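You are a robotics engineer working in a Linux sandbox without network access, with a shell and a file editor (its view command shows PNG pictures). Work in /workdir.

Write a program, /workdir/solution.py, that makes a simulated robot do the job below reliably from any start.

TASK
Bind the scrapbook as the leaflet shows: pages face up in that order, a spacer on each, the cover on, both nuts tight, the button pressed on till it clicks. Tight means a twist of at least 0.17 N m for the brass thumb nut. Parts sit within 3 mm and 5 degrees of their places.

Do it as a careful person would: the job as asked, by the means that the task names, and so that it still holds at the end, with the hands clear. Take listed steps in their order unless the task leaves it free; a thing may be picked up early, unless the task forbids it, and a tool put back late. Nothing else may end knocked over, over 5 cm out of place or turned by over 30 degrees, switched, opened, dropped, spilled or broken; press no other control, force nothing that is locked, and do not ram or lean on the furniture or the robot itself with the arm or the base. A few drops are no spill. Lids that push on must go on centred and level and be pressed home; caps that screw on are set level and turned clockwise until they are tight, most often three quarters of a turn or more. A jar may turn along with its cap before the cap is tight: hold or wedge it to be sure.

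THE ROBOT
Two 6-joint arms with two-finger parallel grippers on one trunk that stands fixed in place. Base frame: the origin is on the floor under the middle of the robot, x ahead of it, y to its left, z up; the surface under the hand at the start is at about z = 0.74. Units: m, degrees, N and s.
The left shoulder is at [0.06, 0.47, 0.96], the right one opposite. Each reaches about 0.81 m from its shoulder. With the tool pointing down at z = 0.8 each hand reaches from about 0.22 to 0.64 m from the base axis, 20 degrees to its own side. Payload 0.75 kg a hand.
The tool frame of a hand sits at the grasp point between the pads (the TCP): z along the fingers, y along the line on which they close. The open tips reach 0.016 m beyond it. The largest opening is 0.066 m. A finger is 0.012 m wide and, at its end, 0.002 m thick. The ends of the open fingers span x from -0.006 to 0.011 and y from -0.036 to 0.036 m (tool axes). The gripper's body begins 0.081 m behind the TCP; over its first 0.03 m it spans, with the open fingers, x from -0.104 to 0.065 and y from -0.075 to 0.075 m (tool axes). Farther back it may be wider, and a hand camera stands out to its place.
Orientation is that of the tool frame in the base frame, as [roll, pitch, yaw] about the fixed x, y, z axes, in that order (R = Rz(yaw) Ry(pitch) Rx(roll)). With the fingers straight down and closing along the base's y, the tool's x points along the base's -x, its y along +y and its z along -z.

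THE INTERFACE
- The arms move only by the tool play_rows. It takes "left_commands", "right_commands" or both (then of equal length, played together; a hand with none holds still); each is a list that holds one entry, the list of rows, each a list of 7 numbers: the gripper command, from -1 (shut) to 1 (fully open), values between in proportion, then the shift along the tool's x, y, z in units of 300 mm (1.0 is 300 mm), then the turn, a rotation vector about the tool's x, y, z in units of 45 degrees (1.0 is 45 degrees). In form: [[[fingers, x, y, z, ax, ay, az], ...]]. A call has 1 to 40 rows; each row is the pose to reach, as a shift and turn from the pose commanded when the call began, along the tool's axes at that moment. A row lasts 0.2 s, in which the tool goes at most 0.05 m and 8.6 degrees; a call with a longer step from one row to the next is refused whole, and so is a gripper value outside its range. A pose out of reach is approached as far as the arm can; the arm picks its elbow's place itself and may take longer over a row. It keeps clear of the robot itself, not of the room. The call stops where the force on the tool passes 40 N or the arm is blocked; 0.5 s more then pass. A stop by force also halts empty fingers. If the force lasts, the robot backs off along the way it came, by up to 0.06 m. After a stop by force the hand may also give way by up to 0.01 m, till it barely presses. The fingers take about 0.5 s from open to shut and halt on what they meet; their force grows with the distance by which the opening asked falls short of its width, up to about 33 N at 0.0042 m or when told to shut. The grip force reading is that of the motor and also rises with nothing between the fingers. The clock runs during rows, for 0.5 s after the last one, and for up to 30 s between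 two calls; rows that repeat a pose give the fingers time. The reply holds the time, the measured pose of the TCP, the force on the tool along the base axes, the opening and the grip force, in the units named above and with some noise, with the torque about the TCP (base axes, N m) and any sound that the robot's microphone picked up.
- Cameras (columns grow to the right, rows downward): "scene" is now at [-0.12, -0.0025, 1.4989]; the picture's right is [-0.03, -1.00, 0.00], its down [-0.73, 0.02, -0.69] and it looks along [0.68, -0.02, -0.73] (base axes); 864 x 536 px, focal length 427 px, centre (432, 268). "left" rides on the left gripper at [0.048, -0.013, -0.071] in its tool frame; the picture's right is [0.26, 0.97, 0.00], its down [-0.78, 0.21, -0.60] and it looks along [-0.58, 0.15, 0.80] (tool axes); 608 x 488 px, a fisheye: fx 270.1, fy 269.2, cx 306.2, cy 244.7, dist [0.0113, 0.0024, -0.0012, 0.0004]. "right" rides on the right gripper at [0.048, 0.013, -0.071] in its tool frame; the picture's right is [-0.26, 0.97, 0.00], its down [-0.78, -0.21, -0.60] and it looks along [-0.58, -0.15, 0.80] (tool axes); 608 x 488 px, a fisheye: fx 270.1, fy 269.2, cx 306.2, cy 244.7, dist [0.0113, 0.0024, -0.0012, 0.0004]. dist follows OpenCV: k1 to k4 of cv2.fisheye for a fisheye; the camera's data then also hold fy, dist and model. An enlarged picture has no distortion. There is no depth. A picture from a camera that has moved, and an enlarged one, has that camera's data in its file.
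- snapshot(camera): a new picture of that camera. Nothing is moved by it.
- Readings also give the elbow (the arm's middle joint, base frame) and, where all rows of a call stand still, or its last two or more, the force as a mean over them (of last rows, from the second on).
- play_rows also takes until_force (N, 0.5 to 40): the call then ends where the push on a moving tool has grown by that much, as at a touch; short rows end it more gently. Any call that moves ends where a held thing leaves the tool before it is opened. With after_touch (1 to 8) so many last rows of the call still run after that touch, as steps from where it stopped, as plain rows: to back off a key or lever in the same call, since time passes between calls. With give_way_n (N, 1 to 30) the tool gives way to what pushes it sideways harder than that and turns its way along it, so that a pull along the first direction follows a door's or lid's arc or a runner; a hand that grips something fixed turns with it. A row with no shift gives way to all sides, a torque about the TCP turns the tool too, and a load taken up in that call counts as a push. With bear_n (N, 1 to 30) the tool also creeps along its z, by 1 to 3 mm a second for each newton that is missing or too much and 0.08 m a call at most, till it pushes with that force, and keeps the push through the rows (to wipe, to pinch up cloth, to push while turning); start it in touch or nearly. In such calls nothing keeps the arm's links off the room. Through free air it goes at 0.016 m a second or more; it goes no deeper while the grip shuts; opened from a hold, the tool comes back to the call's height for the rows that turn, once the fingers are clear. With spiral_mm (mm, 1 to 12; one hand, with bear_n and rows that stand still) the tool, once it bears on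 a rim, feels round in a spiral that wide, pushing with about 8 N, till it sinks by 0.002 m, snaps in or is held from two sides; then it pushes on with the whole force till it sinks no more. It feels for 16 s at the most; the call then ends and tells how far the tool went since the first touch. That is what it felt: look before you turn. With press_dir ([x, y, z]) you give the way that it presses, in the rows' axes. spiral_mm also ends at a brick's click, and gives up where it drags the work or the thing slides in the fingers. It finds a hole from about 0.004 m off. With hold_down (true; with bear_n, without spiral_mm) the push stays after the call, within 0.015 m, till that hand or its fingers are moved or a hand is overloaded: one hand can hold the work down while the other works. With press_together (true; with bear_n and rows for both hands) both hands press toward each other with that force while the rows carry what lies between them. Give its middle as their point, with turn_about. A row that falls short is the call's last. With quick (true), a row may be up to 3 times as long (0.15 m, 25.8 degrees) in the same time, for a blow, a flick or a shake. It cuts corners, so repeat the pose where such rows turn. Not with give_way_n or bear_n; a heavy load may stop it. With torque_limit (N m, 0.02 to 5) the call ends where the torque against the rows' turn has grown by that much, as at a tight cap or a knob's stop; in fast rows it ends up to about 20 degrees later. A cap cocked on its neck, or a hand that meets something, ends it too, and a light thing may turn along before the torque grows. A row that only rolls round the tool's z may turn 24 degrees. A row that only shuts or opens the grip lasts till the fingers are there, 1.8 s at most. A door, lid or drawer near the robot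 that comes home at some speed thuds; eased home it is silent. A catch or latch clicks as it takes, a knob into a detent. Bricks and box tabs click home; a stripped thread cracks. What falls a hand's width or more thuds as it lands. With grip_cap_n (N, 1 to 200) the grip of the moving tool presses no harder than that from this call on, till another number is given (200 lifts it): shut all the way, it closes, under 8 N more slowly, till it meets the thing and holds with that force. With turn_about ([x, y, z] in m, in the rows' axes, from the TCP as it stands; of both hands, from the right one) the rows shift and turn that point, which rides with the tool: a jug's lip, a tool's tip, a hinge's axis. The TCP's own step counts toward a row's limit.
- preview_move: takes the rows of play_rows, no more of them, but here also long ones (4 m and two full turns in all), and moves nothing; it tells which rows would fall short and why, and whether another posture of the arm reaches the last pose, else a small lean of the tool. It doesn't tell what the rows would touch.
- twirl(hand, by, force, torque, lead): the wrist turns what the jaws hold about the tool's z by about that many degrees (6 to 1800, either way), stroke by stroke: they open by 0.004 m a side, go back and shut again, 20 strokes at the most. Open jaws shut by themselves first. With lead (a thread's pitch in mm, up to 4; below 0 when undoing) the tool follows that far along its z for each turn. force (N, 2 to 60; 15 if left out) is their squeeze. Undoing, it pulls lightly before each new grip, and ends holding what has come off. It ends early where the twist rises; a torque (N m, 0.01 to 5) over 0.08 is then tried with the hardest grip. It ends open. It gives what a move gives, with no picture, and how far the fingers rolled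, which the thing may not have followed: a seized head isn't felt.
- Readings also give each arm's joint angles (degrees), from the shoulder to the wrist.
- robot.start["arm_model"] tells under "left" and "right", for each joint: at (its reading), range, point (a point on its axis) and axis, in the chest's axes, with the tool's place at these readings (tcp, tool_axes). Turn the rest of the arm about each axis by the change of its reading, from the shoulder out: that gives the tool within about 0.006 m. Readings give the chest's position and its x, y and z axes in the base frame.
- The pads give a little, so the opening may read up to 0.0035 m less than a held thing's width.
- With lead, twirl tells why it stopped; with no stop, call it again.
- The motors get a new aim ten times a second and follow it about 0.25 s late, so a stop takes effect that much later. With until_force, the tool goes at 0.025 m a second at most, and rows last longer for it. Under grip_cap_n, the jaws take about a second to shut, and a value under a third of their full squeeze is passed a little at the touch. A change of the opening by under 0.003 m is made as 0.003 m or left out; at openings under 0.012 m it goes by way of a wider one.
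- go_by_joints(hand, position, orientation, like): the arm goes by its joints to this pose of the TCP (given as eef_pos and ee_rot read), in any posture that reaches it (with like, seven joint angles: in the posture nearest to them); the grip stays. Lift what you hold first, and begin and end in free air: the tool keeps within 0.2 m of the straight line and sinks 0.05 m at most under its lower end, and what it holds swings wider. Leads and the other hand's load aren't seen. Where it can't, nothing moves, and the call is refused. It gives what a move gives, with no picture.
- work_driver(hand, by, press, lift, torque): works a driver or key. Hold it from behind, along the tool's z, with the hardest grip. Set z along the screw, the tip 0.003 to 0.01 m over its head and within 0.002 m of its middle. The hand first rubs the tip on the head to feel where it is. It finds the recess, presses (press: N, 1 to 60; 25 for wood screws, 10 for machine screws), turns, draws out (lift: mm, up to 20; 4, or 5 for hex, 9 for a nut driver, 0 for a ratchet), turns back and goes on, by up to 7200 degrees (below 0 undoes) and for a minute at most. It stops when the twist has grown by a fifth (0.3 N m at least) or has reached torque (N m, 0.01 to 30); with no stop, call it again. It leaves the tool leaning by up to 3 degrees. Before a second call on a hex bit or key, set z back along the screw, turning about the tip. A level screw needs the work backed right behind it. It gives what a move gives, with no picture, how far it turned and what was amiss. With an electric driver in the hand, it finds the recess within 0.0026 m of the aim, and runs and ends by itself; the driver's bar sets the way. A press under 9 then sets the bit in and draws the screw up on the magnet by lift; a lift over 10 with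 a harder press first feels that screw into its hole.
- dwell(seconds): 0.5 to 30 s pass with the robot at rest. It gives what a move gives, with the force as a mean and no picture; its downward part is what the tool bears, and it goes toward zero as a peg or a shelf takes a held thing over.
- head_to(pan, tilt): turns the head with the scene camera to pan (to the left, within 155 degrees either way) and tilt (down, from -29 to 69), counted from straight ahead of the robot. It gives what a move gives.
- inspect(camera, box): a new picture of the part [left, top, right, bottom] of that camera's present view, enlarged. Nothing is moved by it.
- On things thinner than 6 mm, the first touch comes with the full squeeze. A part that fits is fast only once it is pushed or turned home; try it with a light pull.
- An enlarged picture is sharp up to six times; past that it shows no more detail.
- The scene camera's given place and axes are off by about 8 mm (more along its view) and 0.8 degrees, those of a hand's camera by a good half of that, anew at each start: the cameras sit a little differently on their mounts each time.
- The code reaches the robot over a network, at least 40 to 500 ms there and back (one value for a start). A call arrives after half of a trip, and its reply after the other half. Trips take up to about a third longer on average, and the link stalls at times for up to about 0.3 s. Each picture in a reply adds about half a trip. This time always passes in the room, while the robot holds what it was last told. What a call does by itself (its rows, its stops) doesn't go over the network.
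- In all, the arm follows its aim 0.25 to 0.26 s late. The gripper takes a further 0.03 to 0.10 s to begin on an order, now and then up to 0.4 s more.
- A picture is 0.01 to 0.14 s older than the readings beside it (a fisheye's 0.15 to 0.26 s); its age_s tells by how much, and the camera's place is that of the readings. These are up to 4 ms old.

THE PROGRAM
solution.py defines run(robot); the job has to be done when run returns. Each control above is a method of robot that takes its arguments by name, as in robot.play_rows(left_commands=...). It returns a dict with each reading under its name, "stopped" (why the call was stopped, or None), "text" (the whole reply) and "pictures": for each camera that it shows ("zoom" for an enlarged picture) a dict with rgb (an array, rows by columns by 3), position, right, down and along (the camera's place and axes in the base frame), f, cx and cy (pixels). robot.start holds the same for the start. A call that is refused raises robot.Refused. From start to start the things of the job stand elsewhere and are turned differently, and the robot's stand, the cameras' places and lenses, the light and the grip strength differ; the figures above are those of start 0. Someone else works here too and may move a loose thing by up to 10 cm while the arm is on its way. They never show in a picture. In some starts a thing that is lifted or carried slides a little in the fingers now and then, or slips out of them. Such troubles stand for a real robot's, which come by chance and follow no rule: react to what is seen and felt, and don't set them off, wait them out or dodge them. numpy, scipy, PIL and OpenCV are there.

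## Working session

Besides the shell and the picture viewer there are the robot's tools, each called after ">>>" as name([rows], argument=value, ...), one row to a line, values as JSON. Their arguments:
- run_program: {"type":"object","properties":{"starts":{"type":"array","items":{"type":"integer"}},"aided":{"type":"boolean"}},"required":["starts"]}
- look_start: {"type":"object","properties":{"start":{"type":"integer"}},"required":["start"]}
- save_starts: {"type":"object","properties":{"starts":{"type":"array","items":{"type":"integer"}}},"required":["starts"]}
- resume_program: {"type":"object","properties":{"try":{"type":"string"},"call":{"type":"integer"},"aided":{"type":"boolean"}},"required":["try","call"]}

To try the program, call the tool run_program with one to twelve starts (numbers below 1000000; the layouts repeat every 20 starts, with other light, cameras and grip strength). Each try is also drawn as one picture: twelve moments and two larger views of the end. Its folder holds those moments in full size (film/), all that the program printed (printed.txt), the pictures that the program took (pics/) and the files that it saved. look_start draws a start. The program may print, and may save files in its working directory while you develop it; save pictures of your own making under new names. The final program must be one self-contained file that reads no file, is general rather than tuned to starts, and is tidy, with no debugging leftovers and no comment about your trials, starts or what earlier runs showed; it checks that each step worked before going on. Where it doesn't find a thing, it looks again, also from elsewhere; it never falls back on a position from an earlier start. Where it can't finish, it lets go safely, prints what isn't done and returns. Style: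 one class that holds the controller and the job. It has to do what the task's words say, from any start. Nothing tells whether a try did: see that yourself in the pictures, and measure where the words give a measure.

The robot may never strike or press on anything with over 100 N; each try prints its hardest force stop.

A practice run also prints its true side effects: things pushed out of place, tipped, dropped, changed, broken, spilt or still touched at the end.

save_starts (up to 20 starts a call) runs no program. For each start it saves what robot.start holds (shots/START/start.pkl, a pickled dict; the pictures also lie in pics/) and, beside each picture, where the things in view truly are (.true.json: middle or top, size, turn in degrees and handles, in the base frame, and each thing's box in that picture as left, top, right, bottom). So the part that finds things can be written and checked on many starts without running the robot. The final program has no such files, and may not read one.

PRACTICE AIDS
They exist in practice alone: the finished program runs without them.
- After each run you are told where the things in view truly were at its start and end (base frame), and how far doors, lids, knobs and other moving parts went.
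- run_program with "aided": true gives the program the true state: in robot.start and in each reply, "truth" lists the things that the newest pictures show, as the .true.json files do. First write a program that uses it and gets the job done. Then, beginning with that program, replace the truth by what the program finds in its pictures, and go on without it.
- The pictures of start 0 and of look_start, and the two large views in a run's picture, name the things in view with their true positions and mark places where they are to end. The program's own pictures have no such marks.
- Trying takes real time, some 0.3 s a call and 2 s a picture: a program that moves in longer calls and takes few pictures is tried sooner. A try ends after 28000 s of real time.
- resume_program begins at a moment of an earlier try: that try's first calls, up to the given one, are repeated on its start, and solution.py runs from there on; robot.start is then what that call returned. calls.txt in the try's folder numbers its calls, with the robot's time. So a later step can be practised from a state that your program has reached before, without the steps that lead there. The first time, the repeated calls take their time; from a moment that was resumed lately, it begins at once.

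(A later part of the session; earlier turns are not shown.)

```bash
cd /workdir; cat src/30_control.py
```

```text
# ---------------------------------------------------------------- the controller and the job

# Openings: the widest, one that is clear of a nut, and one under which the hand is empty.
OPEN, LOOSE, EMPTY = 0.066, 0.034, 0.004
# The height at which the hands cross the board, and how far over a goal they arrive.
TRAVEL, OVERHEAD = 0.905, 0.065
# What is seen beyond this x is a picture on the leaflet.
LEAFLET = 0.70
PARK = (0.30, 0.47, 1.05)
# The board's middle during the work (x from the shoulders on), and how far it may be drawn towards the robot for that.
WORKPLACE, LEEWAY = (0.375, 0.15), 0.045
# Where the hands look at the board from to calibrate: x, y (to the hand's own side), z, yaw and lean.
LOOKOUTS = [(0.38, 0.27, 0.97, 0, 0), (0.42, 0.34, 0.89, 0, 0), (0.46, 0.28, 0.88, 0, 25), (0.43, 0.22, 0.88, 80, 0),
            (0.40, 0.22, 0.88, -10, -10), (0.43, 0.22, 0.88, -100, 0), (0.42, 0.12, 0.89, 0, 0),
            (0.42, 0.06, 0.89, -35, 22), (0.33, 0.05, 0.89, 20, 0)]
# Where the hands look for a lost part from: x, y (to the hand's own side), z and lean.
SEARCH_LOOKOUTS = [(0.47, 0.36, 1.0, 8), (0.47, 0.16, 1.0, 8), (0.42, 0.10, 0.945, 0), (0.42, 0.36, 0.945, 0)]
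# Where the left hand looks at the book from: x and y in the book's frame, and lean.
BOOK_LOOKOUTS = [(0.0, -0.015, 12), (-0.03, 0.0, 12), (-0.06, -0.02, 20), (-0.06, 0.0, 12), (-0.09, -0.01, 0)]
# Half a stroke of the wrist on a nut, the twist aimed at and the least that counts as tight.
ROLL, FIRM, TIGHT = 165 * DEG, 0.30, 0.21
# How far above its seat a part stays that has yet to be screwed or pressed on.
PERCH = dict.fromkeys(NAMES, 0.0) | {'nut': 0.006, 'button': 0.002}
# How far the fingers reach down a nut's side, and by how much the joints' friction holds a lowered tool above its aim.
BITE, SLACK = 0.008, 0.0035
# Jaws that slip on the knurl get their full hold once in so many steps.
FACET = 10
SEARCH = np.array([(0, 0), (0, 0), (0, 1.5), (0, -1.5), (1.5, 0), (-1.5, 0)]) * MM


class Scrapbook:
    def __init__(self, robot):
        self.robot = robot
        self.arms = {hand: new_arm(robot.start, hand) for hand in HANDS}
        self.left, self.right = self.arms['left'], self.arms['right']
        self.heard = ''
        self.note(robot.start)
        for arm in self.arms.values():
            arm.aim = arm.read
        self.scene = self.board = self.book = self.home = None
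        self.parts, self.risers, self.order, self.faults = {}, [], (), []
        # In the book's frame: the height of the stack and of its top sheet, and the small parts fitted on that sheet.
        self.stack, self.face, self.fitted = 0.001, 0.0, []
        self.wanted = dict.fromkeys(SHEETS, 1) | {'spacer': len(PAGES), 'nut': 2, 'button': 1}

    def trace(self, *details):
        pass

    # ------------------------------------------------------------ moving

    def note(self, reply):
        self.reply = reply
        self.heard += str(reply.get('heard', ''))
        for hand, arm in self.arms.items():
            arm.read = read_pose(reply, hand)
            arm.q = solve(arm, arm.read, np.radians(reply[hand + '_joint angles'])[JOINTS])
            arm.gap = reply[hand + '_finger_gap']
            arm.force = np.array(reply.get(hand + '_mean force', reply[hand + '_wrist_force']))

    def play(self, *paths, hold=3, **options):
        """Plays (arm, legs) paths together; a leg is an aim and the longest step to it.

        False if it was stopped or fell short. The robot then takes the pose it has got to as its aim.
        """
        tracks = []
        for arm, legs in paths:
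            track = [arm.aim]
            for aim, pace in legs:
                aim = within_reach(arm, aim)
                change = twist_of(inverse(track[-1]) @ aim)
                swing = (20 if np.abs(change[:5]).max() < 1e-9 else 8) * DEG
                count = int(np.ceil(max(np.linalg.norm(change[:3]) / pace, np.linalg.norm(change[3:]) / swing) - 1e-6))
                track += [between(track[-1], aim, (k + 1) / count) for k in range(count)]
            tracks.append(track[1:] or track)
        length = max(map(len, tracks)) + hold
        tracks = [track + track[-1:] * (length - len(track)) for track in tracks]
        for first in range(0, length, 40):
            rows = {arm.hand + '_commands': [[[2 * arm.opening / OPEN - 1, *map(float, twist_of(inverse(arm.aim) @ aim) / ROW)]
                                              for aim in track[first:first + 40]]]
                    for (arm, _), track in zip(paths, tracks)}
            self.note(self.robot.play_rows(**rows, **options))
            for (arm, _), track in zip(paths, tracks):
                arm.aim = track[first:first + 40][-1]
            behind = np.array([twist_of(inverse(arm.read) @ arm.aim) for arm, _ in paths]).reshape(-1, 2, 3)
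            allowed = (0.015, 3 * DEG) if 'out of reach' in self.reply['text'] else (0.08, 15 * DEG)
            if self.reply['stopped'] or (np.linalg.norm(behind, axis=2) > allowed).any():
                self.trace('behind', behind.ravel() * 1e3)
                for arm, _ in paths:
                    arm.aim, arm.lag = arm.read, np.zeros(6)
                return False
        return True

    @staticmethod
    def aim_at(arm, q):
        """The command with which the arm, coming from above, rests at about these readings."""
        return chain(arm, q + arm.lag)[0]

    def aim_for(self, arm, goal):
        return self.aim_at(arm, posture_for(arm, goal))

    @staticmethod
    def tool(arm):
        return true_tool(arm, arm.q)

    @staticmethod
    def slipped(arm):
        return arm.load is not None and arm.gap < EMPTY

    def way_to(self, arm, goal):
        """Legs that rise clear of everything on the board, cross over and come down to the goal."""
        q = posture_for(arm, goal)
        aim = self.aim_at(arm, q)
        start = shifted(arm.aim, z=max(0, TRAVEL - self.tool(arm)[2, 3]))
        end = shifted(aim, z=max(0, TRAVEL - goal[2, 3]))
        legs = [(start, 0.02), (end, 0.04), (aim, 0.03)]
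        if abs(q[5] - arm.q[5]) > 90 * DEG:
            legs.insert(1, (pose((start + end)[:3, 3] / 2, chain(arm, (q + arm.q) / 2)[0][:3, :3]), 0.04))
        return legs

    def travel(self, arm, goal, hold=3):
        if not any(self.play((arm, self.way_to(arm, goal)), hold=hold) for _ in range(3)) and self.reply['stopped']:
            raise Unfinished(f'the {arm.hand} hand is held up on its way')

    def park(self, *arms):
        paths = [(arm, self.way_to(arm, hand_down(np.multiply(PARK, (1, arm.side, 1))))) for arm in arms
                 if np.linalg.norm(arm.read[:3, 3] - np.multiply(PARK, (1, arm.side, 1))) > 0.06]
        if paths:
            self.play(*paths)

    def miss(self, arm, goal, point):
        """By how much the point (tool frame) and the tool's axes are off the goal, in the base frame."""
        tool = self.tool(arm)
        return carry(goal, point) - carry(tool, point), twist_of(pose(turn=goal[:3, :3] @ tool[:3, :3].T))[3:]

    def settle(self, arm, goal, point=(0, 0, 0), within=0.0008, rounds=7):
        """Brings the tool to a goal in free air. The joints stick, so it comes in the same way anew after each correction."""
        aim = self.aim_for(arm, goal)
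        outward = np.r_[goal[:2, 3] - arm.base[:2, 3], 0]
        outward /= np.linalg.norm(outward)
        start = 0.004 * outward + 0.007 * arm.side * np.cross((0, 0, 1), outward) + (0, 0, 0.035)
        for attempt in range(rounds):
            free = self.play((arm, [(shifted(aim, *start), 0.03), (shifted(aim, z=0.015), 0.012), (aim, 0.006)]), hold=2)
            shift, turn = self.miss(arm, goal, point)
            square = np.linalg.norm(turn) < (0.6 + 0.1 * attempt) * DEG
            if not free or self.slipped(arm) or square and np.linalg.norm(shift[:2]) < within and abs(shift[2]) < 0.003:
                break
            pivot = carry(aim, point)
            turn = np.zeros(3) if square else turn
            aim = pose(pivot + shift * (1 if attempt < 2 else 0.6), turn) @ pose(-pivot) @ aim
        arm.lag = solve(arm, arm.aim, arm.q) - arm.q
        return np.linalg.norm(shift[:2])

    def lower(self, arm, goal, point=(0, 0, 0), stride=0.015, play=0.0):
        """Goes down to a goal right under the tool, steering sideways. Gives the height that it could not go."""
        stalled = 0
        for _ in range(14):
            shift = self.miss(arm, goal, point)[0]
            if shift[2] > -0.0005 or stalled > 0.008 or self.slipped(arm):
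                break
            down = max(shift[2] * (0.8 if shift[2] < -0.004 else 1), -stride)
            steer = np.clip(0.5 * (shift[:2] - np.clip(shift[:2], -play, play)), -0.0015, 0.0015)
            if not self.play((arm, [(shifted(arm.aim, *steer, down), 0.004)]), hold=1):
                break
            stalled = max(0, stalled - down - (self.miss(arm, goal, point)[0][2] - shift[2]))
        return -self.miss(arm, goal, point)[0][2]

    def set_grip(self, arm, opening, **options):
        arm.opening = min(opening, OPEN)
        self.play((arm, []), hold=3, **options)

    # ------------------------------------------------------------ looking

    def hand_view(self, arm):
        picture = self.robot.snapshot(camera=arm.hand)['pictures'][arm.hand]
        view = new_view(picture, true_camera(arm, arm.q))
        hide_fingers(view, self.tool(arm), arm.gap)
        return view

    def scene_view(self):
        """The work area, pieced together from enlarged pictures of the head's camera."""
        corners = project(self.scene, np.array([(x, y, BOARD_TOP) for x in (0.21, 0.68) for y in (-0.62, 0.68)]))
        height, width = self.scene.clear.shape
        tile = np.array([width // 3, height // 3])
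        low, high = np.maximum(corners.min(axis=0), 0), np.minimum(corners.max(axis=0), (width, height))
        counts = np.ceil((high - low) / tile - 0.1).astype(int).clip(1, 3)
        low = np.clip((low + high - counts * tile) // 2, 0, (width, height) - counts * tile).astype(int)
        tiles = [[self.robot.inspect(camera='scene', box=[*map(int, corner), *map(int, corner + tile)])['pictures']['zoom']
                  for corner in (low + tile * (column, row) for column in range(counts[0]))] for row in range(counts[1])]
        rgb = np.vstack([np.hstack([picture['rgb'] for picture in row]) for row in tiles])
        return new_view(tiles[0][0], self.scene.frame, rgb)

    def aim_head(self):
        self.note(self.robot.head_to(pan=0, tilt=48))
        picture = self.robot.snapshot(camera='scene')['pictures']['scene']
        self.scene = new_view(picture, camera_pose(picture))

    def survey(self):
        """Finds the board and the parts. The first time, the level board also sets the head's camera right."""
        self.park(self.left, self.right)
        view = self.scene_view()
        board = find_board(view)
        if board is None:
            raise Unfinished('the project board is not to be seen')
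        if self.board is None:
            eye = view.frame[:3, 3]
            righting = pose(eye, flat((0, 0, 0), yaw_of(board))[:3, :3] @ board[:3, :3].T) @ pose(-eye)
            righting = shifted(righting, z=BOARD_TOP - (righting @ board)[2, 3])
            view.frame = self.scene.frame = righting @ view.frame
            board = righting @ board
        self.board = flat((*moved_to_height(view, board[:3, 3], BOARD_TOP)[:2], BOARD_TOP), yaw_of(board))
        self.book = self.board @ FRAME if self.book is None else self.book
        self.parts = self.parts_in(view)
        self.trace('survey', view)
        return view

    def is_fitted(self, view, kind, at):
        """Whether the part seen there is in line of sight with a fitted one. Its distance cannot be told so well."""
        middles = [box_of(name, self.book @ seat)[0][:3, 3] for name, seat in self.fitted if name == kind]
        return any(np.linalg.norm(moved_to_height(view, box_of(kind, at)[0][:3, 3], middle[2]) - middle) < 0.012 for middle in middles)

    def parts_in(self, view):
        """The loose parts in a view. While some are missing, it is searched again as if the light had another cast."""
        surfaces = [(self.board, BOARD), (self.book @ pose((0, 0, self.face)), SHEET),
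                    (self.book @ pose((SPINE, 0, self.stack)), SPACER[1::-1])]
        tips = self.book @ pose((SPINE, 0, POST_TOP)), (0.008, 0.02)
        parts = {kind: [] for kind in self.wanted}
        for cast in CASTS:
            if any(len(parts[kind]) < count for kind, count in self.wanted.items()):
                for kind, poses in find_parts(balanced(view, self.board, cast), surfaces, tips).items():
                    loose = [levelled(upright(at) if kind == 'spacer' else at) for at in poses
                             if at[0, 3] < LEAFLET and not self.is_fitted(view, kind, at)]
                    parts[kind] = max(parts[kind], loose[:self.wanted[kind]], key=len)
        return parts

    def seek(self, kind):
        """Looks for a part that is not listed: with the head's camera anew, then with the hands' all along the board."""
        self.survey()
        for arm, (x, y, z, lean) in product(self.arms.values(), SEARCH_LOOKOUTS):
            if self.parts[kind]:
                break
            self.come_over(arm, hand_down((x, y * arm.side, z - OVERHEAD), 0, lean * DEG))
            self.play((arm, []))
            view = self.hand_view(arm)
            self.parts[kind] = self.parts_in(view)[kind]
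            self.trace('survey', view)
        if not self.parts[kind]:
            raise Unfinished(f'the {NAMES[kind]} is not to be seen')

    def read_leaflet(self, view):
        """The order of the pages, from an enlarged picture of the leaflet that stands behind the board."""
        gain, size = wood_gain(view, self.board), np.array(self.scene.clear.shape[::-1])
        for y, z in ((0, 0.13), (0, 0.18), (-0.18, 0.13), (0.18, 0.13), (-0.36, 0.13), (0.36, 0.13)):
            middle = project(self.scene, carry(self.board, [(0.33, y, z)]))[0]
            corner = np.clip(middle - size / 6, 0, size - size // 3).astype(int)
            picture = self.robot.inspect(camera='scene', box=[*map(int, corner), *map(int, corner + size // 3)])['pictures']['zoom']
            leaflet = new_view(picture, self.scene.frame)
            hide(leaflet, corners_of((self.board, (*BOARD[:2], 0.05))))
            orders = [order_in(leaflet.rgb * leaflet.clear[..., None] * gain * cast, picture['f']) for cast in CASTS]
            self.trace('leaflet', [order and ''.join(page[0] for page in order) for order in orders])
            if any(orders):
                return max(filter(None, orders), key=orders.count)
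        raise Unfinished('the leaflet is not to be read')

    def calibrate_arms(self):
        """Learns where each tool and its camera truly are, from pictures of the things that the survey found."""
        marks = [('board', self.board)] + [(kind, flat(at[:3, 3] * (1, 1, 0) + (0, 0, height), yaw_of(at)))
                                           for kind, height in RESTING.items() for at in self.parts[kind]
                                           if tilt_of(at) < 3 * DEG and abs(at[2, 3] - height) < 0.004]
        for arm in self.arms.values():
            for x, y, z, yaw, lean in LOOKOUTS:
                self.travel(arm, hand_down((x, y * arm.side, z), yaw * arm.side * DEG, lean * DEG))
                arm.sightings += sightings_in(self.hand_view(arm), arm, marks)
                if arm.sightings:
                    arm.residue = calibrate(arm, marks)
            self.park(arm)
```

```bash
cd /workdir; cat src/40_job.py
```

```text
    # ------------------------------------------------------------ taking and laying down

    def boxes(self, but=None):
        """What a hand or a part must keep clear of. The board and the table are set a little lower than they are."""
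        def standing(x, y, size, height):
            return self.book @ pose((x, y, height / 2 - 0.003)), (*size, height + 0.004)
        parts = [(kind, at) for kind, poses in self.parts.items() for at in poses if at is not but]
        parts += [(kind, self.book @ seat) for kind, seat in self.fitted]
        sheets = [at for kind, at in parts if kind in SHEETS] + [self.book @ pose((0, 0, self.face))] * (self.face > 0)
        boxes = [STAND, (pose((0.5, 0, TABLE_TOP - 0.053)), (1, 2, 0.1)), (self.board @ pose((0, 0, -0.0085)), BOARD),
                 standing(0, 0, RAILS, 0.001), standing(0, 0, SHEET[:2], self.face)]
        boxes += [standing(SPINE, y, (0.01, 0.01), POST_TOP) for y in (-HOLE_OFFSET, HOLE_OFFSET)]
        boxes += [(self.board @ pose((*peg, 0.004)), (0.005, 0.005, 0.008)) for peg in PEGS]
        boxes += [(self.board @ risers @ frame, size) for risers in self.risers for frame, size in RISERS]
        return boxes + [box_of(*part) for part in parts] + [(at @ DECORATION[0], DECORATION[1]) for at in sheets]

    def sight(self, view, kind, at):
        """The pose of a part that should lie about there, or None."""
        near = {'spacer': spread_of(2.5, 2, 1.5, 2)} | dict.fromkeys(ROUND, spread_of(3, 0.7, 0.7, 0))
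        found = fit(view, MODELS[kind], at, near.get(kind, spread_of(2.5, 1.5, 1, 2)))
        if found.share < 0.75 or tilt_of(at) > 6 * DEG:
            guesses = [at @ pose(turn=(roll * DEG, 0, 0)) for roll in ((0, -12, 12) if kind == 'spacer' else (0,))]
            other = best_fit(view, MODELS[kind], guesses, spread_of(4, 5, 7, 3 * (kind not in ROUND)), 100)
            found = other if other.share > max(0.7, found.share + 0.06) else found
        self.trace('sight', view, kind, at, found)
        return found.at if found.share > 0.6 and found.count > 30 else None

    def come_over(self, arm, goal):
        """Brings the open hand to a little above the goal, with the other hand out of the way."""
        self.park(self.right if arm is self.left else self.left)
        arm.opening = OPEN
        self.travel(arm, shifted(goal, z=OVERHEAD), hold=0)

    def reach_for(self, grasp, kind, at):
        """Brings the open fingers down round the part, checking its place on the way. Gives its pose, or None."""
        arm = grasp.arm
        self.come_over(arm, at @ grasp.grip)
        for _ in range(4):
            planned = at @ grasp.grip
            off = self.settle(arm, shifted(planned, z=0.028), within=0.001 if kind == 'nut' else 0.0015)
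            self.play((arm, []), hold=0)
            at = self.sight(self.hand_view(arm), kind, at)
            if at is None:
                return None
            at = levelled(at)
            change = twist_of(inverse(planned) @ at @ grasp.grip)
            if off < 0.003 and np.linalg.norm(change[:2]) < 0.002 and np.linalg.norm(change[3:]) < 2.5 * DEG:
                self.set_grip(arm, grasp.opening)
                short = self.lower(arm, at @ grasp.grip)
                self.trace('lowered', arm, at @ grasp.grip)
                if short < 0.003:
                    return at
                self.let_go(arm, grasp.opening)
                break
        return None

    def take(self, grasp, kind, listed):
        """Picks the part up. False where it is not there or did not come along."""
        arm, at = grasp.arm, self.reach_for(grasp, kind, listed)
        if at is None:
            return False
        held = inverse(self.tool(arm)) @ at
        self.set_grip(arm, 0)
        if -0.006 < arm.gap - WIDTHS[kind] < 0.004:
            self.play((arm, [(shifted(arm.aim, z=0.03), 0.01)]), hold=0)
            if arm.gap > EMPTY:
                self.parts[kind] = [other for other in self.parts[kind] if other is not listed]
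                arm.load = Record(kind=kind, held=shifted(held, y=-(held @ grasp.grip)[1, 3]), source=at)
                return True
        self.trace('missed', kind, arm.gap * 1e3)
        self.let_go(arm, grasp.opening)
        return False

    def let_go(self, arm, opening):
        arm.load = None
        self.set_grip(arm, opening)
        self.play((arm, [(shifted(arm.aim, z=0.03), 0.01), (shifted(arm.aim, z=0.06), 0.02)]), hold=0)

    def check_load(self, arm):
        """Looks how the part sits in the hand now. False if it has slipped out."""
        if self.slipped(arm):
            self.trace('LOST', arm.load.kind, self.tool(arm)[:3, 3] * 1e3)
            arm.load = None
            return False
        view, tool, load = self.hand_view(arm), self.tool(arm), arm.load
        free = (1, 1, 1, 0.4, 0.4, 0) if load.kind in ROUND else 1
        near, far = (fit(view, MODELS[load.kind], tool @ load.held, spread * free, 80)
                     for spread in (spread_of(1.5, 0.8, 0.7, 1.2), spread_of(4, 4, 6, 6)))
        found = far if far.share > near.share + 0.08 else near
        self.trace('held' if found is near else 'SLID', view, load.kind, tool @ load.held, found)
        if found.share > 0.65 and found.count > 25:
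            load.held = inverse(tool) @ found.at
        return True

    @staticmethod
    def carrying(arm, at):
        """The tool pose that puts the held part there, and the point in the tool frame that has to be exact."""
        return at @ inverse(arm.load.held), carry(arm.load.held, HOLES[arm.load.kind])

    def free_place(self, grasp, kind, listed, anywhere, shun=None):
        """Where the part can be laid with that grasp so that the left hand gets it best, or None.

        A place that the left hand does not reach counts only if it may go anywhere. A sheet may go on free risers.
        """
        size, rest = BOXES[kind][0], rest_for(kind, grasp.grip)
        level = [flat((x, y, 0), yaw * DEG) @ rest for x in np.arange(-0.12, 0.121, 0.01)
                 for y in np.arange(-0.39, 0.391, 0.01) for yaw in range(0, 360, 30)]
        raised = [flat(risers[:3, 3], yaw * DEG) for risers in self.risers for yaw in range(0, 360, 30) if kind in SHEETS]
        places = self.board @ np.array(level + raised)
        if shun is not None:
            places = places[np.linalg.norm(places[:, :2, 3] - shun, axis=1) > ROOM]
        cost = strain(grasp.arm, places @ grasp.grip)
        places, cost = places[cost < np.inf], cost[cost < np.inf]
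        taking = np.min([strain(self.left, places @ grip) + price + HOP * (not final)
                         for final in (True, False) for grip, price in grasps(kind, final)], axis=0)
        cost += 3 * np.abs(stretch(self.left, places) - 0.36) + np.minimum(taking, 2 if anywhere else np.inf)
        margin = {'spacer': (0.012, 0.03), 'nut': (0.03, 0.03), 'button': (0.03, 0.03)}.get(kind, (0.012, 0.012))
        outline, hand = grid(*np.add(size[:2], margin), count=21), carry(grasp.grip, hand_points(WIDTHS[kind] + 0.01))
        boxes = self.boxes(but=listed)
        for at in places[np.argsort(cost)[:np.isfinite(cost).sum()]]:
            below = carry(flat((*at[:2, 3], max(BOARD_TOP + 0.001, at[2, 3] - rest[2, 3] - 0.0005)), yaw_of(at)), outline)
            if (over(self.board, BOARD, corners_of(box_of(kind, at)), 0.012).all()
                    and clearance(below, boxes[3:]) > 0 and clearance(carry(at, hand), boxes) > 0.002):
                return at
        return None

    def lay_down(self, arm, at):
        """Lays the held part at that place. False if it was lost on the way."""
        kind = arm.load.kind
        self.travel(arm, self.carrying(arm, shifted(at, z=OVERHEAD))[0])
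        if not self.check_load(arm):
            return False
        self.settle(arm, *self.carrying(arm, shifted(at, z=0.028)), within=0.002)
        self.lower(arm, *self.carrying(arm, shifted(at, z=0.001)))
        self.trace('laid', arm, *self.carrying(arm, shifted(at, z=0.001)))
        kept = not self.slipped(arm)
        self.let_go(arm, WIDTHS[kind] + 0.01)
        self.parts[kind].append(at)
        return kept

    def put_back(self, arm):
        """Lays down what the hand holds, if anything: on a free place or else where it came from."""
        if arm.load:
            place = self.free_place(Record(arm=arm, grip=inverse(arm.load.held)), arm.load.kind, None, True)
            self.lay_down(arm, arm.load.source if place is None else place)

    def choose(self, kind, poses, seats=()):
        """The best grasp on one of these parts, counting the hops that it leaves to do, and that part's pose."""
        setting = min((price + 2 * strain(self.left, seat @ grip) for grip, price in grasps(kind, True) for seat in seats), default=0)
        ways = [(self.left, seats, -setting)] * bool(seats) + [(self.left, (), HOP), (self.right, (), 2 * HOP)]
        choices = [(best_grasp(arm, kind, at, self.boxes(but=at), targets), at, hops) for at in poses for arm, targets, hops in ways]
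        self.trace('choose', kind, np.array([choice[0].cost for choice in choices]))
        return min(choices, key=lambda choice: choice[0].cost + choice[2] - 20 * choice[1][1, 3])[:2]

    def topple(self, at):
        """Takes a spacer that stands on edge by its top, tilts it towards the board's middle and lets it fall flat."""
        way = at[:3, 2] * (1, 1, 0) * np.sign(at[:3, 2] @ (self.board - at)[:3, 3])
        above = flat(at[:3, 3] + (0, 0, 0.004), np.arctan2(at[1, 0], at[0, 0]))
        grasp = min((best_grasp(arm, 'spacer', above, self.boxes(but=at)) for arm in self.arms.values()), key=lambda grasp: grasp.cost)
        if grasp.cost == np.inf:
            return
        grasp.grip = inverse(at) @ above @ grasp.grip
        arm, at = grasp.arm, self.reach_for(grasp, 'spacer', at)
        if at is not None:
            self.set_grip(arm, 0)
            foot = at[:3, 3] - (0, 0, SPACER[1] / 2)
            tilted = pose(foot + (0, 0, 0.004), np.cross((0, 0, 1), way) * 35 * DEG) @ pose(-foot) @ self.tool(arm)
            self.play((arm, [(shifted(arm.aim, z=0.025), 0.01), (self.aim_for(arm, shifted(tilted, z=0.025)), 0.01)]))
            self.lower(arm, tilted)
            self.trace('tilted', arm, tilted)
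            self.let_go(arm, 0.022)

    def pushes(self, kind, at):
        """Ways to push a small part, a spacer along its length, to where it can be taken: cost, arm and tool poses."""
        size, boxes, ways = BOXES[kind][0], self.boxes(but=at), []
        for turn, distance in product(range(0, 360, 180 if kind == 'spacer' else 45), (0.03, 0.06, 0.09, 0.12)):
            ahead = flat(box_of(kind, at)[0][:3, 3], np.arctan2(at[1, 0], at[0, 0]) + turn * DEG)
            body = carry(ahead, grid(*size[:2], distance))
            if over(self.board, BOARD, body).all() and clearance(body, boxes[3:]) > -0.002:
                cost = self.choose(kind, [shifted(at, *distance * ahead[:3, 0])])[0].cost + 30 * distance
                for arm, side in product(self.arms.values(), (-1, 1)):
                    path = np.array([ahead @ hand_down((x - size[0] / 2, 0, 0), side * np.pi / 2) @ pose((-PAD, 0, -TIP))
                                     for x in np.arange(-0.008, distance, 0.0125)])
                    room = clearance(np.vstack([carry(tool, hand_points(0)) for tool in path]), boxes)
                    ways += [(cost + strain(arm, path).max() - 100 * min(room, 0.005), arm, path)] * bool(room > -0.001)
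        return [way for way in ways if way[0] < np.inf]

    def nudge(self, arm, path):
        """Goes down with the shut fingers to the first of these tool poses, and on through the others."""
        self.come_over(arm, path[0])
        arm.opening = 0
        self.settle(arm, shifted(path[0], z=0.035))
        if self.lower(arm, path[0]) < 0.003:
            for goal in (*path[1:], path[-1]):
                self.play((arm, [(self.loaded_aim(arm, goal, 0.02), 0.005)]), hold=0)
                self.trace('nudge', arm, goal)
        self.let_go(arm, 0)

    def improve(self, kind, at, anywhere=False):
        """Lays a part that lies too far or awkwardly somewhere better. False where the parts must be sought anew.

        Where there is no grasp on it or no room for it, the small part that is most in the way goes first.
        One that is hemmed in by other things is pushed free.
        """
        if kind == 'spacer' and tilt_of(at) > 60 * DEG:
            self.topple(at)
            return False
        hemmed_in = self.choose(kind, [at])[0].cost == np.inf
        spot = at[:2, 3] if hemmed_in else PASSING
        others = [(np.linalg.norm(other[:2, 3] - spot), name, other) for name, other in self.small_parts() if other is not at]
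        moves = [(kind, at, anywhere or tilt_of(at) > UPSET, None)]
        moves += [(name, other, True, spot) for distance, name, other in sorted(others, key=lambda other: other[0]) if distance < ROOM]
        for name, part, *terms in moves:
            grasp = self.choose(name, [part])[0]
            place = self.free_place(grasp, name, part, *terms) if grasp.cost < np.inf else None
            if place is not None:
                self.trace('hop', name, grasp.arm.hand, part[:3, 3] * 1e3, place[:3, 3] * 1e3)
                return self.take(grasp, name, part) and self.lay_down(grasp.arm, place) and tilt_of(place) < DEG
        pushes = self.pushes(kind, at) if hemmed_in and kind not in SHEETS else []
        if pushes:
            self.nudge(*min(pushes, key=lambda push: push[0])[1:])
        return False

    def small_parts(self):
        return [(kind, at) for kind in ('spacer', *ROUND) for at in self.parts[kind]]

    def fallen(self, kind):
        """The loose parts of that kind that lie on the book or against it."""
        body = grid(*BOXES[kind][0][:2])
        return [at for at in self.parts[kind] if over(self.book, SHEET, carry(at, body), 0.015).any()]

    def fetch(self, kind, seats):
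        """Gets a part into the left hand, fit for one of the seats; a fallen one first. Gives that seat."""
        for _ in range(12):
            if not self.parts[kind]:
                self.seek(kind)
            grasp, at = self.choose(kind, self.fallen(kind) or self.parts[kind], seats)
            if grasp.seats and grasp.cost < np.inf:
                if self.take(grasp, kind, at):
                    return min(seats, key=lambda seat: strain(self.left, seat @ grasp.grip))
            elif self.improve(kind, at):
                continue
            self.survey()
        raise Unfinished(f'the {NAMES[kind]} could not be picked up')

    # ------------------------------------------------------------ the board

    def touch_end(self, arm):
        """Brings the shut fingers, their flat backs upright, down beside the board's end. Gives their pose in touch."""
        boxes, gap = self.boxes()[3:], 0.008
        tools = [self.board @ hand_down((x, arm.side * (BOARD[1] / 2 + gap), 0.005 - BOARD[2]), -arm.side * np.pi / 2, 10 * DEG)
                 @ pose((0, 0, -TIP)) for x in sorted(np.arange(-0.1, 0.11, 0.005), key=abs)]
        tool = max(tools, key=lambda tool: min(0.015, clearance(carry(tool, hand_points(0)), boxes)))
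        arm.opening = 0
        self.travel(arm, shifted(tool, z=0.07), hold=0)
        for away in (0, 0.005, 0.010):
            self.settle(arm, shifted(tool, y=arm.side * away, z=0.035), within=0.002)
            if self.lower(arm, shifted(tool, y=arm.side * away)) < 0.003:
                return shifted(tool, y=-arm.side * gap)
            self.play((arm, [(shifted(arm.aim, z=0.05), 0.02)]), hold=0)
        raise Unfinished('the fingers do not get down beside the board')

    def leave_end(self, arm):
        slack = self.aim_at(arm, arm.q)
        away = shifted(slack, y=arm.side * 0.012)
        self.play((arm, [(slack, 0.01), (away, 0.006), (shifted(away, z=0.08), 0.02)]), hold=0)

    def loaded_aim(self, arm, goal, stride):
        """The aim for a stride towards the goal under the present load, which keeps the joints off their aims."""
        shift, turn = self.miss(arm, goal, (0, 0, TIP))
        tip = carry(self.tool(arm), (0, 0, TIP))
        ahead = pose(tip + np.clip(shift * (0.7, 1, 0.4), -stride, stride), 0.5 * turn) @ pose(-tip) @ self.tool(arm)
        return chain(arm, readings_for(arm, ahead, arm.q) + solve(arm, arm.aim, arm.q) - arm.q)[0]

    def push_board(self, distance):
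        """Pushes the board along y with the hand at the end that it moves away from."""
        arm = self.right if distance > 0 else self.left
        goal = shifted(self.touch_end(arm), y=distance)
        for _ in range(int(abs(distance) / 0.02) + 8):
            if self.miss(arm, goal, (0, 0, TIP))[0][1] * np.sign(distance) < 0.004:
                break
            self.play((arm, [(self.loaded_aim(arm, goal, 0.025), 0.005)]), hold=0)
            self.trace('push', arm, goal, (0, 0, TIP))
        self.leave_end(arm)

    def draw_board(self, distance):
        """Moves the board along x, pinched by its ends between the two hands. Pushing forward, they tend to sink."""
        arms = self.left, self.right
        goals = [shifted(self.touch_end(arm), x=distance) for arm in arms]
        for stride in range(int(abs(distance) / 0.015) + 8):
            misses = [self.miss(arm, goal, (0, 0, TIP))[0] for arm, goal in zip(arms, goals)]
            if max(miss[0] * np.sign(distance) for miss in misses) < 0.005:
                break
            paths = []
            for arm, miss in zip(arms, misses):
                pinch = -arm.side * 0.03 - (arm.aim[1, 3] - self.aim_at(arm, arm.q)[1, 3])
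                pinched = shifted(arm.aim, y=pinch)
                rise = np.clip(miss[2] - 0.001, -0.003, 0.003) + 0.005 * (stride == 0 and distance > 0)
                paths.append((arm, [(pinched, 0.005), (shifted(pinched, x=np.clip(miss[0], -0.018, 0.018), z=rise), 0.003)]))
            self.play(*paths, hold=0)
            for arm, goal in zip(arms, goals):
                self.trace('draw', arm, goal, (0, 0, TIP))
        self.play(*[(arm, [(self.aim_at(arm, arm.q), 0.006)]) for arm in arms], hold=0)
        for arm in arms:
            self.leave_end(arm)

    def slide_board(self, axis, place):
        """Slides the board, with all that lies on it, along x or y till its middle is about there."""
        for _ in range(3):
            distance = place - self.board[axis, 3]
            if abs(distance) < (0.015, 0.025)[axis]:
                break
            (self.draw_board, self.push_board)[axis](distance)
            self.book = None
            self.survey()

    def gather(self):
        """Lays what lies beside the board or on its very edge further in, so that it comes along with the board."""
        for _ in range(10):
            astray = [(self.choose(kind, [at])[0].cost if tilt_of(at) < 25 * DEG else np.inf, kind, at)
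                      for kind, at in self.small_parts() if not over(self.board, np.subtract(BOARD, (0.024, 0.05, 0)), at[:3, 3])]
            if not astray:
                break
            cost, kind, at = min(astray, key=lambda part: part[0])
            if cost == np.inf and 0 < -BOARD[0] / 2 - (inverse(self.board) @ at)[0, 3] < 0.025:
                self.slide_board(0, self.board[0, 3] + 0.03)
            elif not self.improve(kind, at, anywhere=True):
                self.survey()

    # ------------------------------------------------------------ the stack

    def measure_book(self):
        """The book's pose, from looks at its posts and its top sheet with the left hand's camera; None if it is not seen."""
        arm, found, posts = self.left, [], pose((SPINE, 0, (self.stack + POST_TOP) / 2))
        model = np.vstack([posts_model(self.stack + 0.001), prism(oblong(*SHEET[:2]), self.face, self.face, 0.006, foot=False)])
        arm.opening = OPEN
        for x, y, lean in BOOK_LOOKOUTS:
            self.travel(arm, self.book @ hand_down((x, y, POST_TOP + 0.045), np.pi / 2, lean * DEG))
            view = self.hand_view(arm)
            seen = fit(view, model, self.book, spread_of(2, 1, 0.3, 1), 100)
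            if seen.share < 0.8:
                guesses = [self.book @ pose(shift) for shift in grid(0.024, 0.024, count=3)]
                other = best_fit(view, model, guesses, spread_of(5, 2, 1.5, 3), 100)
                seen = other if other.share > seen.share + 0.08 else seen
            self.trace('posts', view, model, self.book, seen)
            if seen.share > 0.7:
                found.append(twist_of(inverse(self.book @ posts) @ seen.at @ posts))
        return self.book @ posts @ step(np.median(found, axis=0) * (1, 1, 1, 0, 0, 1)) @ inverse(posts) if len(found) > 1 else None

    def locate_book(self):
        book = self.measure_book()
        if book is None:
            raise Unfinished('the back cover with its posts is not to be seen')
        self.book = book

    def take_stock(self):
        """After a mishap, finds the loose parts anew and, if none lies on the book, looks whether that has been moved."""
        self.survey()
        book = None if any(map(self.fallen, self.parts)) else self.measure_book()
        if book is not None and np.linalg.norm(carry(book, HOLES['cover']) - carry(self.book, HOLES['cover'])) > 0.0025:
            self.trace('book moved', twist_of(inverse(self.book) @ book) * 1e3)
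            self.book = book

    def hover(self, at):
        """Settles the part in the left hand at that pose, however it sits in the fingers. False if it is lost."""
        arm = self.left
        self.travel(arm, self.carrying(arm, shifted(at, z=0.035))[0])
        for attempt in range(4):
            before = self.carrying(arm, at)[1]
            if not self.check_load(arm):
                return False
            if attempt and np.linalg.norm((self.carrying(arm, at)[1] - before)[:2]) < 0.0007:
                break
            self.settle(arm, *self.carrying(arm, at), within=0.0006)
            self.trace('settled', arm, *self.carrying(arm, at))
            self.play((arm, []), hold=0)
        return True

    def slip_over(self, tips, depth):
        """Lowers the held part by that depth over the pins, whose tips it meets at the given pose. False if it won't go."""
        arm = self.left
        for x, y in SEARCH:
            aimed = shifted(tips, x, y)
            if not self.hover(shifted(aimed, z=0.010)):
                break
            self.lower(arm, *self.carrying(arm, shifted(aimed, z=0.002)))
            goal, holes = self.carrying(arm, shifted(aimed, z=-depth))
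            self.trace('at tips', arm, goal, holes)
            short = self.lower(arm, goal, holes, stride=0.005, play=0.0005)
            self.trace('threaded', arm, goal, holes)
            if not self.check_load(arm):
                break
            if short < 0.003 and abs((self.tool(arm)[:3, :3] @ (self.carrying(arm, aimed)[1] - holes))[2]) < 0.003:
                return True
            self.play((arm, [(shifted(arm.aim, z=0.03), 0.005)]), hold=0)
        return False

    def in_place(self, kind, at):
        """Whether the left hand's camera shows the part at that pose on the book."""
        arm = self.left
        arm.opening = OPEN
        for x, lean in ((0.0, 0), (-0.03, 15)):
            self.travel(arm, hand_down((at[0, 3] + x, at[1, 3], TRAVEL), 0, lean * DEG))
            view = self.hand_view(arm)
            found = self.sight(view, kind, at)
            if (found is not None and has_colour(balanced(view, self.board, 1), kind, found)
                    and np.linalg.norm(carry(found, HOLES[kind]) - carry(at, HOLES[kind])) < 0.004
                    and np.linalg.norm(twist_of(inverse(at) @ found)[3:]) < 5 * DEG):
                return True
        return False

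    def bring(self, kind, seats, pins):
        """Gets a part onto pins that stand that high over its seats in the book's frame. Gives the seat that it is over.

        The hand still holds it then, unless it has slipped out and fallen into place.
        """
        arm = self.left
        for _ in range(6):
            seat = self.fetch(kind, [self.book @ seat for seat in seats])
            if self.slip_over(shifted(seat, z=pins), min(0.009, pins - PERCH[kind])):
                return seat
            if not arm.load and self.in_place(kind, shifted(seat, z=PERCH[kind])):
                return seat
            self.put_back(arm)
            self.take_stock()
        raise Unfinished(f'the {NAMES[kind]} does not go on')

    def thread(self, kind, seats):
        """Leaves a part on the posts, as far down as it goes by itself, and makes sure that it is there."""
        arm = self.left
        for _ in range(3):
            rest = shifted(self.bring(kind, seats, POST_TOP - self.stack), z=PERCH[kind])
            if not arm.load:
                return
            self.lower(arm, *self.carrying(arm, shifted(rest, z=0.001)), play=0.001)
            self.trace('seated', arm, *self.carrying(arm, shifted(rest, z=0.001)))
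            self.let_go(arm, WIDTHS[kind] + 0.012)
            if self.in_place(kind, rest):
                return
            self.take_stock()
        raise Unfinished(f'the {NAMES[kind]} does not stay on the posts')

    def add_sheet(self, name):
        self.thread(name, [pose((0, 0, self.stack + SHEET[2]))])
        self.stack = self.face = self.stack + SHEET[2]
        self.fitted = []
        self.wanted[name] -= 1

    def add_spacer(self):
        seats = [flat((SPINE, 0, self.stack + SPACER[2] / 2), yaw) for yaw in (-np.pi / 2, np.pi / 2)]
        self.thread('spacer', seats)
        self.stack += SPACER[2]
        self.fitted = [('spacer', seats[0])]
        self.wanted['spacer'] -= 1
```

```bash
cd /workdir; cat src/45_finish.py src/50_run.py; cat dev/hooks.py; python3 dev/mk.py dev/g4.py
```

```text
    # ------------------------------------------------------------ the nuts and the button

    def straddle(self, seat, pad, depth=BITE):
        """Brings the left hand's fingers round the part in that seat, that far from the wrist's axis and down its side."""
        arm = self.left
        heading = np.arctan2(*(seat[:2, 3] - arm.base[:2, 3])[::-1])
        goal = hand_down(seat[:3, 3] + (0, 0, TIP - depth), heading + 30 * DEG) @ pose((-pad, 0, 0))
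        self.come_over(arm, goal)
        arm.opening = LOOSE
        self.settle(arm, shifted(goal, z=0.028))
        self.lower(arm, goal)
        self.play((arm, [(shifted(arm.aim, z=SLACK), 0.004)]), hold=0)
        self.trace('straddle', arm, goal)

    def sag(self, seat):
        """By how much the left hand's fingers are too low for a nut in that seat."""
        return seat[2, 3] + TIP - BITE - self.tool(self.left)[2, 3]

    def run_down(self, seat):
        """Spins the nut between the fingers down its thread, stroke by stroke, till it bears on the cover.

        The fingers stay off the cover, as they would press the stack together.
        """
        arm, parts = self.left, np.linspace(0, 1, 15)
        self.straddle(seat, NUT_PAD)
        for stroke in range(10):
            turn, rise = min(arm.q[5] + ROLL, 2 * ROLL), np.clip(0.7 * self.sag(seat), -0.001, 0.0025) * (stroke > 0)
            forth = [(0, 0.002 - rise, turn * part) for part in (0, *parts, 1)]
            back = [(LOOSE, -rise, turn - 2 * ROLL * part) for part in parts]
            rows = [[2 * opening / OPEN - 1, *map(float, np.array([0, 0, push, 0, 0, roll]) / ROW)] for opening, push, roll in forth + back]
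            self.note(self.robot.play_rows(left_commands=[rows], torque_limit=0.15))
            self.trace('stroke', self.tool(arm)[:3, 3] * 1e3, arm.q[5] / DEG, arm.force, arm.gap * 1e3)
            arm.aim = arm.read if self.reply['stopped'] else arm.aim @ pose((0, 0, -rise), (0, 0, turn - 2 * ROLL))
            if self.reply['stopped']:
                break
        self.let_go(arm, LOOSE)

    def tighten(self, seat):
        """Turns the nut in that seat on in small steps, till the twist is firm or the jaws have had their full hold.

        True if it is tight then. The wrist's own friction is measured first, with the jaws open.
        """
        arm, pad = self.left, pose((PAD / 2, 0, 0))

        def twist_after(turn):
            self.play((arm, [(arm.aim @ turn, 1)]), hold=1)
            return -np.dot(self.reply['left_moment'], arm.read[:3, 2])
        self.straddle(seat, 0.75 * PAD)
        friction = np.mean([twist_after(pose((0, 0, -np.clip(self.sag(seat), 0, 0.002)), (0, 0, 3 * DEG))) for _ in range(3)])
        self.set_grip(arm, 0)
        if arm.gap < NUT[0] - 0.006:
            self.let_go(arm, LOOSE)
            raise Unfinished('a nut is no longer where it was put')
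        twists = [0.0]
        while len(twists) <= FACET and twists[-1] < FIRM:
            twists.append(twist_after(pad @ pose(turn=(0, 0, 4 * DEG)) @ inverse(pad)) - friction)
        self.trace('tighten', friction * 1e3, np.array(twists) * 1e3, 'sag', self.sag(seat) * 1e3)
        self.let_go(arm, LOOSE)
        return twists[-1] >= FIRM or sorted(twists)[-2] > TIGHT

    def screw_down(self, seat):
        for _ in range(5):
            self.run_down(seat)
            if self.tighten(seat):
                break

    def screw_on(self):
        """Screws a nut onto each post. As each presses the stack together under the other, both are tried till they hold."""
        for y in (-HOLE_OFFSET, HOLE_OFFSET):
            seat = pose((SPINE, y, self.stack + NUT[1]))
            self.thread('nut', turned(seat))
            self.fitted.append(('nut', seat))
            self.wanted['nut'] -= 1
            self.screw_down(self.book @ seat)
        seats = [self.book @ seat for _, seat in self.fitted]
        for _ in range(4):
            slack = [seat for seat in seats if not self.tighten(seat)]
            if not slack:
                break
            for seat in slack:
                self.screw_down(seat)
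        else:
            self.faults.append('the nuts do not stay tight')
        if not all(self.in_place('nut', seat) for seat in seats):
            self.faults.append('a nut is not seen to sit on the cover')

    def find_stud(self):
        """The pose of the stud's top. The cover has some play on the posts."""
        arm, cover = self.left, self.book @ pose((0, 0, self.stack))
        self.come_over(arm, hand_down(carry(cover, STUD) - (0, 0, 0.025)))
        self.play((arm, []))
        view = self.hand_view(arm)
        found = fit(view, MODELS['cover'], cover, spread_of(1.5, 1, 0.5, 1))
        self.trace('sight', view, 'cover', cover, found)
        stud = (found.at if found.share > 0.55 else cover) @ pose(STUD)
        found = fit(view, MODELS['stud'], stud, spread_of(0.7, 0.3, 0.1, 0), 100)
        self.trace('sight', view, 'stud', stud, found)
        return pose((found.at if found.share > 0.55 else stud)[:3, 3])

    def clicked(self):
        return 'snap' in self.heard or 'click' in self.heard

    def press_down(self):
        """Presses straight down with the left hand till something clicks, or as hard as is safe."""
        arm, start = self.left, self.tool(self.left)
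        for _ in range(20):
            steer = np.clip(0.7 * self.miss(arm, start, (0, 0, TIP))[0][:2], -0.0015, 0.0015)
            if self.clicked() or arm.force[2] > 33 or not self.play((arm, [(shifted(arm.aim, *steer, -0.003), 0.003)]), hold=1):
                break
            self.trace('press', arm, start, (0, 0, TIP))
        self.play((arm, [(self.aim_at(arm, arm.q), 0.006)]), hold=0)

    def press_button(self):
        """Sets the button on its stud and presses it home. One that does not click is taken off and set anew."""
        arm, self.heard = self.left, ''
        for _ in range(3):
            self.put_back(arm)
            seat = inverse(self.book) @ shifted(self.find_stud(), z=BUTTON[1] - STUD[2])
            seat = self.bring('button', turned(seat), STUD[2])
            if not arm.load:
                self.straddle(seat, PAD, 0.005)
                self.set_grip(arm, 0)
            self.press_down()
            if self.clicked() or not arm.load:
                break
        self.let_go(arm, BUTTON[0] + 0.010)
        self.wanted['button'] -= 1
        if not self.clicked():
            self.faults.append('the button does not click')
        elif not self.in_place('button', seat):
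            self.faults.append('the button clicked but is not seen to sit on the cover')

    # ------------------------------------------------------------ the job

    def prepare(self):
        """Looks everything over and slides the board to where the left hand reaches the posts from straight above."""
        self.park(self.left, self.right)
        self.aim_head()
        view = self.survey()
        self.home = self.board[:2, 3].copy()
        self.order = self.read_leaflet(view)
        sheets = [inverse(self.board) @ at for name in SHEETS for at in self.parts[name]]
        self.risers = [flat((*at[:2, 3], RISER + SHEET[2]), yaw_of(at)) for at in sheets]
        self.calibrate_arms()
        self.gather()
        self.slide_board(0, max(self.home[0] - LEEWAY, shoulder(self.left)[0] + WORKPLACE[0]))
        self.slide_board(1, WORKPLACE[1])
        self.locate_book()

    def assemble(self):
        for page in self.order:
            self.add_sheet(page)
            self.add_spacer()
        self.add_sheet('cover')
        self.screw_on()
        self.press_button()

    def clear_up(self):
        """Lays down what a hand still holds and slides the board back to where it was."""
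        for arm in self.arms.values():
            self.put_back(arm)
        if self.home is not None:
            self.park(self.left, self.right)
            for axis in (1, 0):
                self.slide_board(axis, self.home[axis])

    def attempt(self, *stages):
        try:
            for stage in stages:
                stage()
        except (Unfinished, self.robot.Refused) as trouble:
            self.faults.append(str(trouble))

    def bind(self):
        self.attempt(self.prepare, self.assemble)
        self.attempt(self.clear_up)
        self.attempt(lambda: self.park(self.left, self.right))
        missing = [f'{count} {NAMES[kind]}' for kind, count in self.wanted.items() if count]
        self.faults += ['not fitted: ' + ', '.join(missing)] * bool(missing)
        print('Not done: ' + '; '.join(self.faults) + '.' if self.faults else 'The scrapbook is bound.')


def run(robot):
    Scrapbook(robot).bind()


import pickle,base64,zlib,traceback,time
np.set_printoptions(precision=1,suppress=True,linewidth=200)
import json
OUT=open('out.txt','w');TRU=open('truth.txt','w')
def log(*a): print(*a,file=OUT,flush=True)
class Wrap:
    def __init__(s,r): s.r=r;s.start=r.start;s.Refused=r.Refused;s.n=0;s.truth=r.start.get('truth');s.t=0
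    def __getattr__(s,k):
        f=getattr(s.r,k)
        def g(**kw):
            rep=f(**kw);s.n+=1;s.t=rep.get('t',s.t)
            if rep.get('truth'): s.truth=rep['truth'];print(json.dumps([s.n,s.t,s.truth]),file=TRU,flush=True)
            if rep.get('heard'): log('  HEARD',s.n,rep['heard'])
            if rep.get('stopped'): log('  STOP',s.n,k,rep['stopped'])
            return rep
        return g
def state_of(j): return {k:v for k,v in vars(j).items() if k not in('robot','reply')}
def save(j,name): pickle.dump((j.robot.n,state_of(j)),open(name+'.ckpt','wb'));log('checkpoint',name,j.robot.n,'t',j.robot.t)
def restore(j,text):
    n,st=pickle.loads(zlib.decompress(base64.b64decode(text)));vars(j).update(st);j.robot.n=n
    if j.scene is not None: j.scene.clear=np.ones((536,864),np.uint8)
def show(j,arm,tag=''):
    t=j.tool(arm);log(tag,arm.hand[0],'tool',t[:3,3]*1e3,'aim-read',(arm.aim[:3,3]-arm.read[:3,3])*1e3,'tilt',t[:2,2]/DEG,'F',arm.force,'gap %.1f'%(arm.gap*1e3))
def resumed(robot,cls=None):
    cls=cls or Dev;j=cls.__new__(cls);j.robot=Wrap(robot);j.reply=robot.start;restore(j,STATE);return j
def drawn(view,items,scale=1):
    im=np.ascontiguousarray(view.rgb[...,::-1].astype(np.uint8));im[view.clear==0]=im[view.clear==0]*.75+np.array([40,0,0])
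    for m,at in items:
        p,n=visible_edges(view,m,at)
        if len(p):
            for u in project(view,carry(at,p)): cv2.circle(im,tuple(np.rint(u*16).astype(int).tolist()),10,(255,255,0),-1,cv2.LINE_AA,4)
    return im
class Dev(Scrapbook):
    def attempt(j,*stages):
        try:
            for st in stages: st()
        except Exception as e: j.faults.append(str(e));log('EXC',j.robot.n,traceback.format_exc()[-700:] if type(e) is not Unfinished else e)
    def mark(j,name): save(j,name);log('wall',time.strftime('%H:%M:%S',time.gmtime()))
    def add_sheet(j,k): Scrapbook.add_sheet(j,k);j.mark('s%02d'%round(j.stack*1e3))
    def add_spacer(j): Scrapbook.add_spacer(j);j.mark('s%02d'%round(j.stack*1e3))
    def calibrate_arms(j):
        j.mark('begin');Scrapbook.calibrate_arms(j)
        for a in j.arms.values(): log('calib',a.hand,'%.2f'%getattr(a,'residue',-1),len(a.sightings),a.errors[:6]/DEG,a.errors[6:9]*1e3,a.errors[12:15]*1e3)
        j.mark('cal')
    def gather(j): Scrapbook.gather(j);j.mark('gathered')
    def locate_book(j): Scrapbook.locate_book(j);j.mark('book')
    def screw_on(j): Scrapbook.screw_on(j);j.mark('nuts')
    def press_button(j): Scrapbook.press_button(j);j.mark('button')
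    def trace(j,tag,*a):
        n=j.robot.n
        if tag=='survey':
            cv2.imwrite('d%03d_survey.jpg'%n,drawn(a[0],[(MODELS['board'],j.board)]+[(MODELS[k],at) for k,v in j.parts.items() for at in v]))
            log(n,'survey t %.0f'%j.robot.t,j.board[:2,3]*1e3,'%.1f'%(yaw_of(j.board)/DEG),''.join(k[:2]+str(len(v))+' ' for k,v in j.parts.items()))
        elif tag in('sight','held','posts','SLID'):
            view,kind,at,f=a;m=MODELS[kind] if isinstance(kind,str) else kind;name=kind if isinstance(kind,str) else ''
            cv2.imwrite('d%03d_%s%s.jpg'%(n,tag,name),drawn(view,[(m,f.at)]),[cv2.IMWRITE_JPEG_QUALITY,92])
            pickle.dump((dict(frame=view.frame,clear=view.clear,focal=view.focal,centre=view.centre,dist=view.dist),m,at),open('d%03d_%s%s.pkl'%(n,tag,name),'wb')) if KEEP else None
            log(n,' ',tag,name,'sh %.2f n %d'%(f.share,f.count),'at',f.at[:3,3]*1e3,'d',(f.at[:3,3]-at[:3,3])*1e3,twist_of(pose(turn=f.at[:3,:3]@at[:3,:3].T))[3:]/DEG)
        elif isinstance(a[0],Record):
            arm=a[0];sh,tu=j.miss(arm,a[1],a[2] if len(a)>2 else (0,0,0))
            log(n,' ',tag,arm.hand[0],'miss',sh*1e3,tu/DEG,'' if tag not in('push','draw') else (arm.aim[:3,3]-arm.read[:3,3])*1e3,'F',arm.force.round(),'gap %.1f D %.0f'%(arm.gap*1e3,stretch(arm,j.tool(arm))*1e3))
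        else: log(n,' ',tag,*a)
KEEP=False
```

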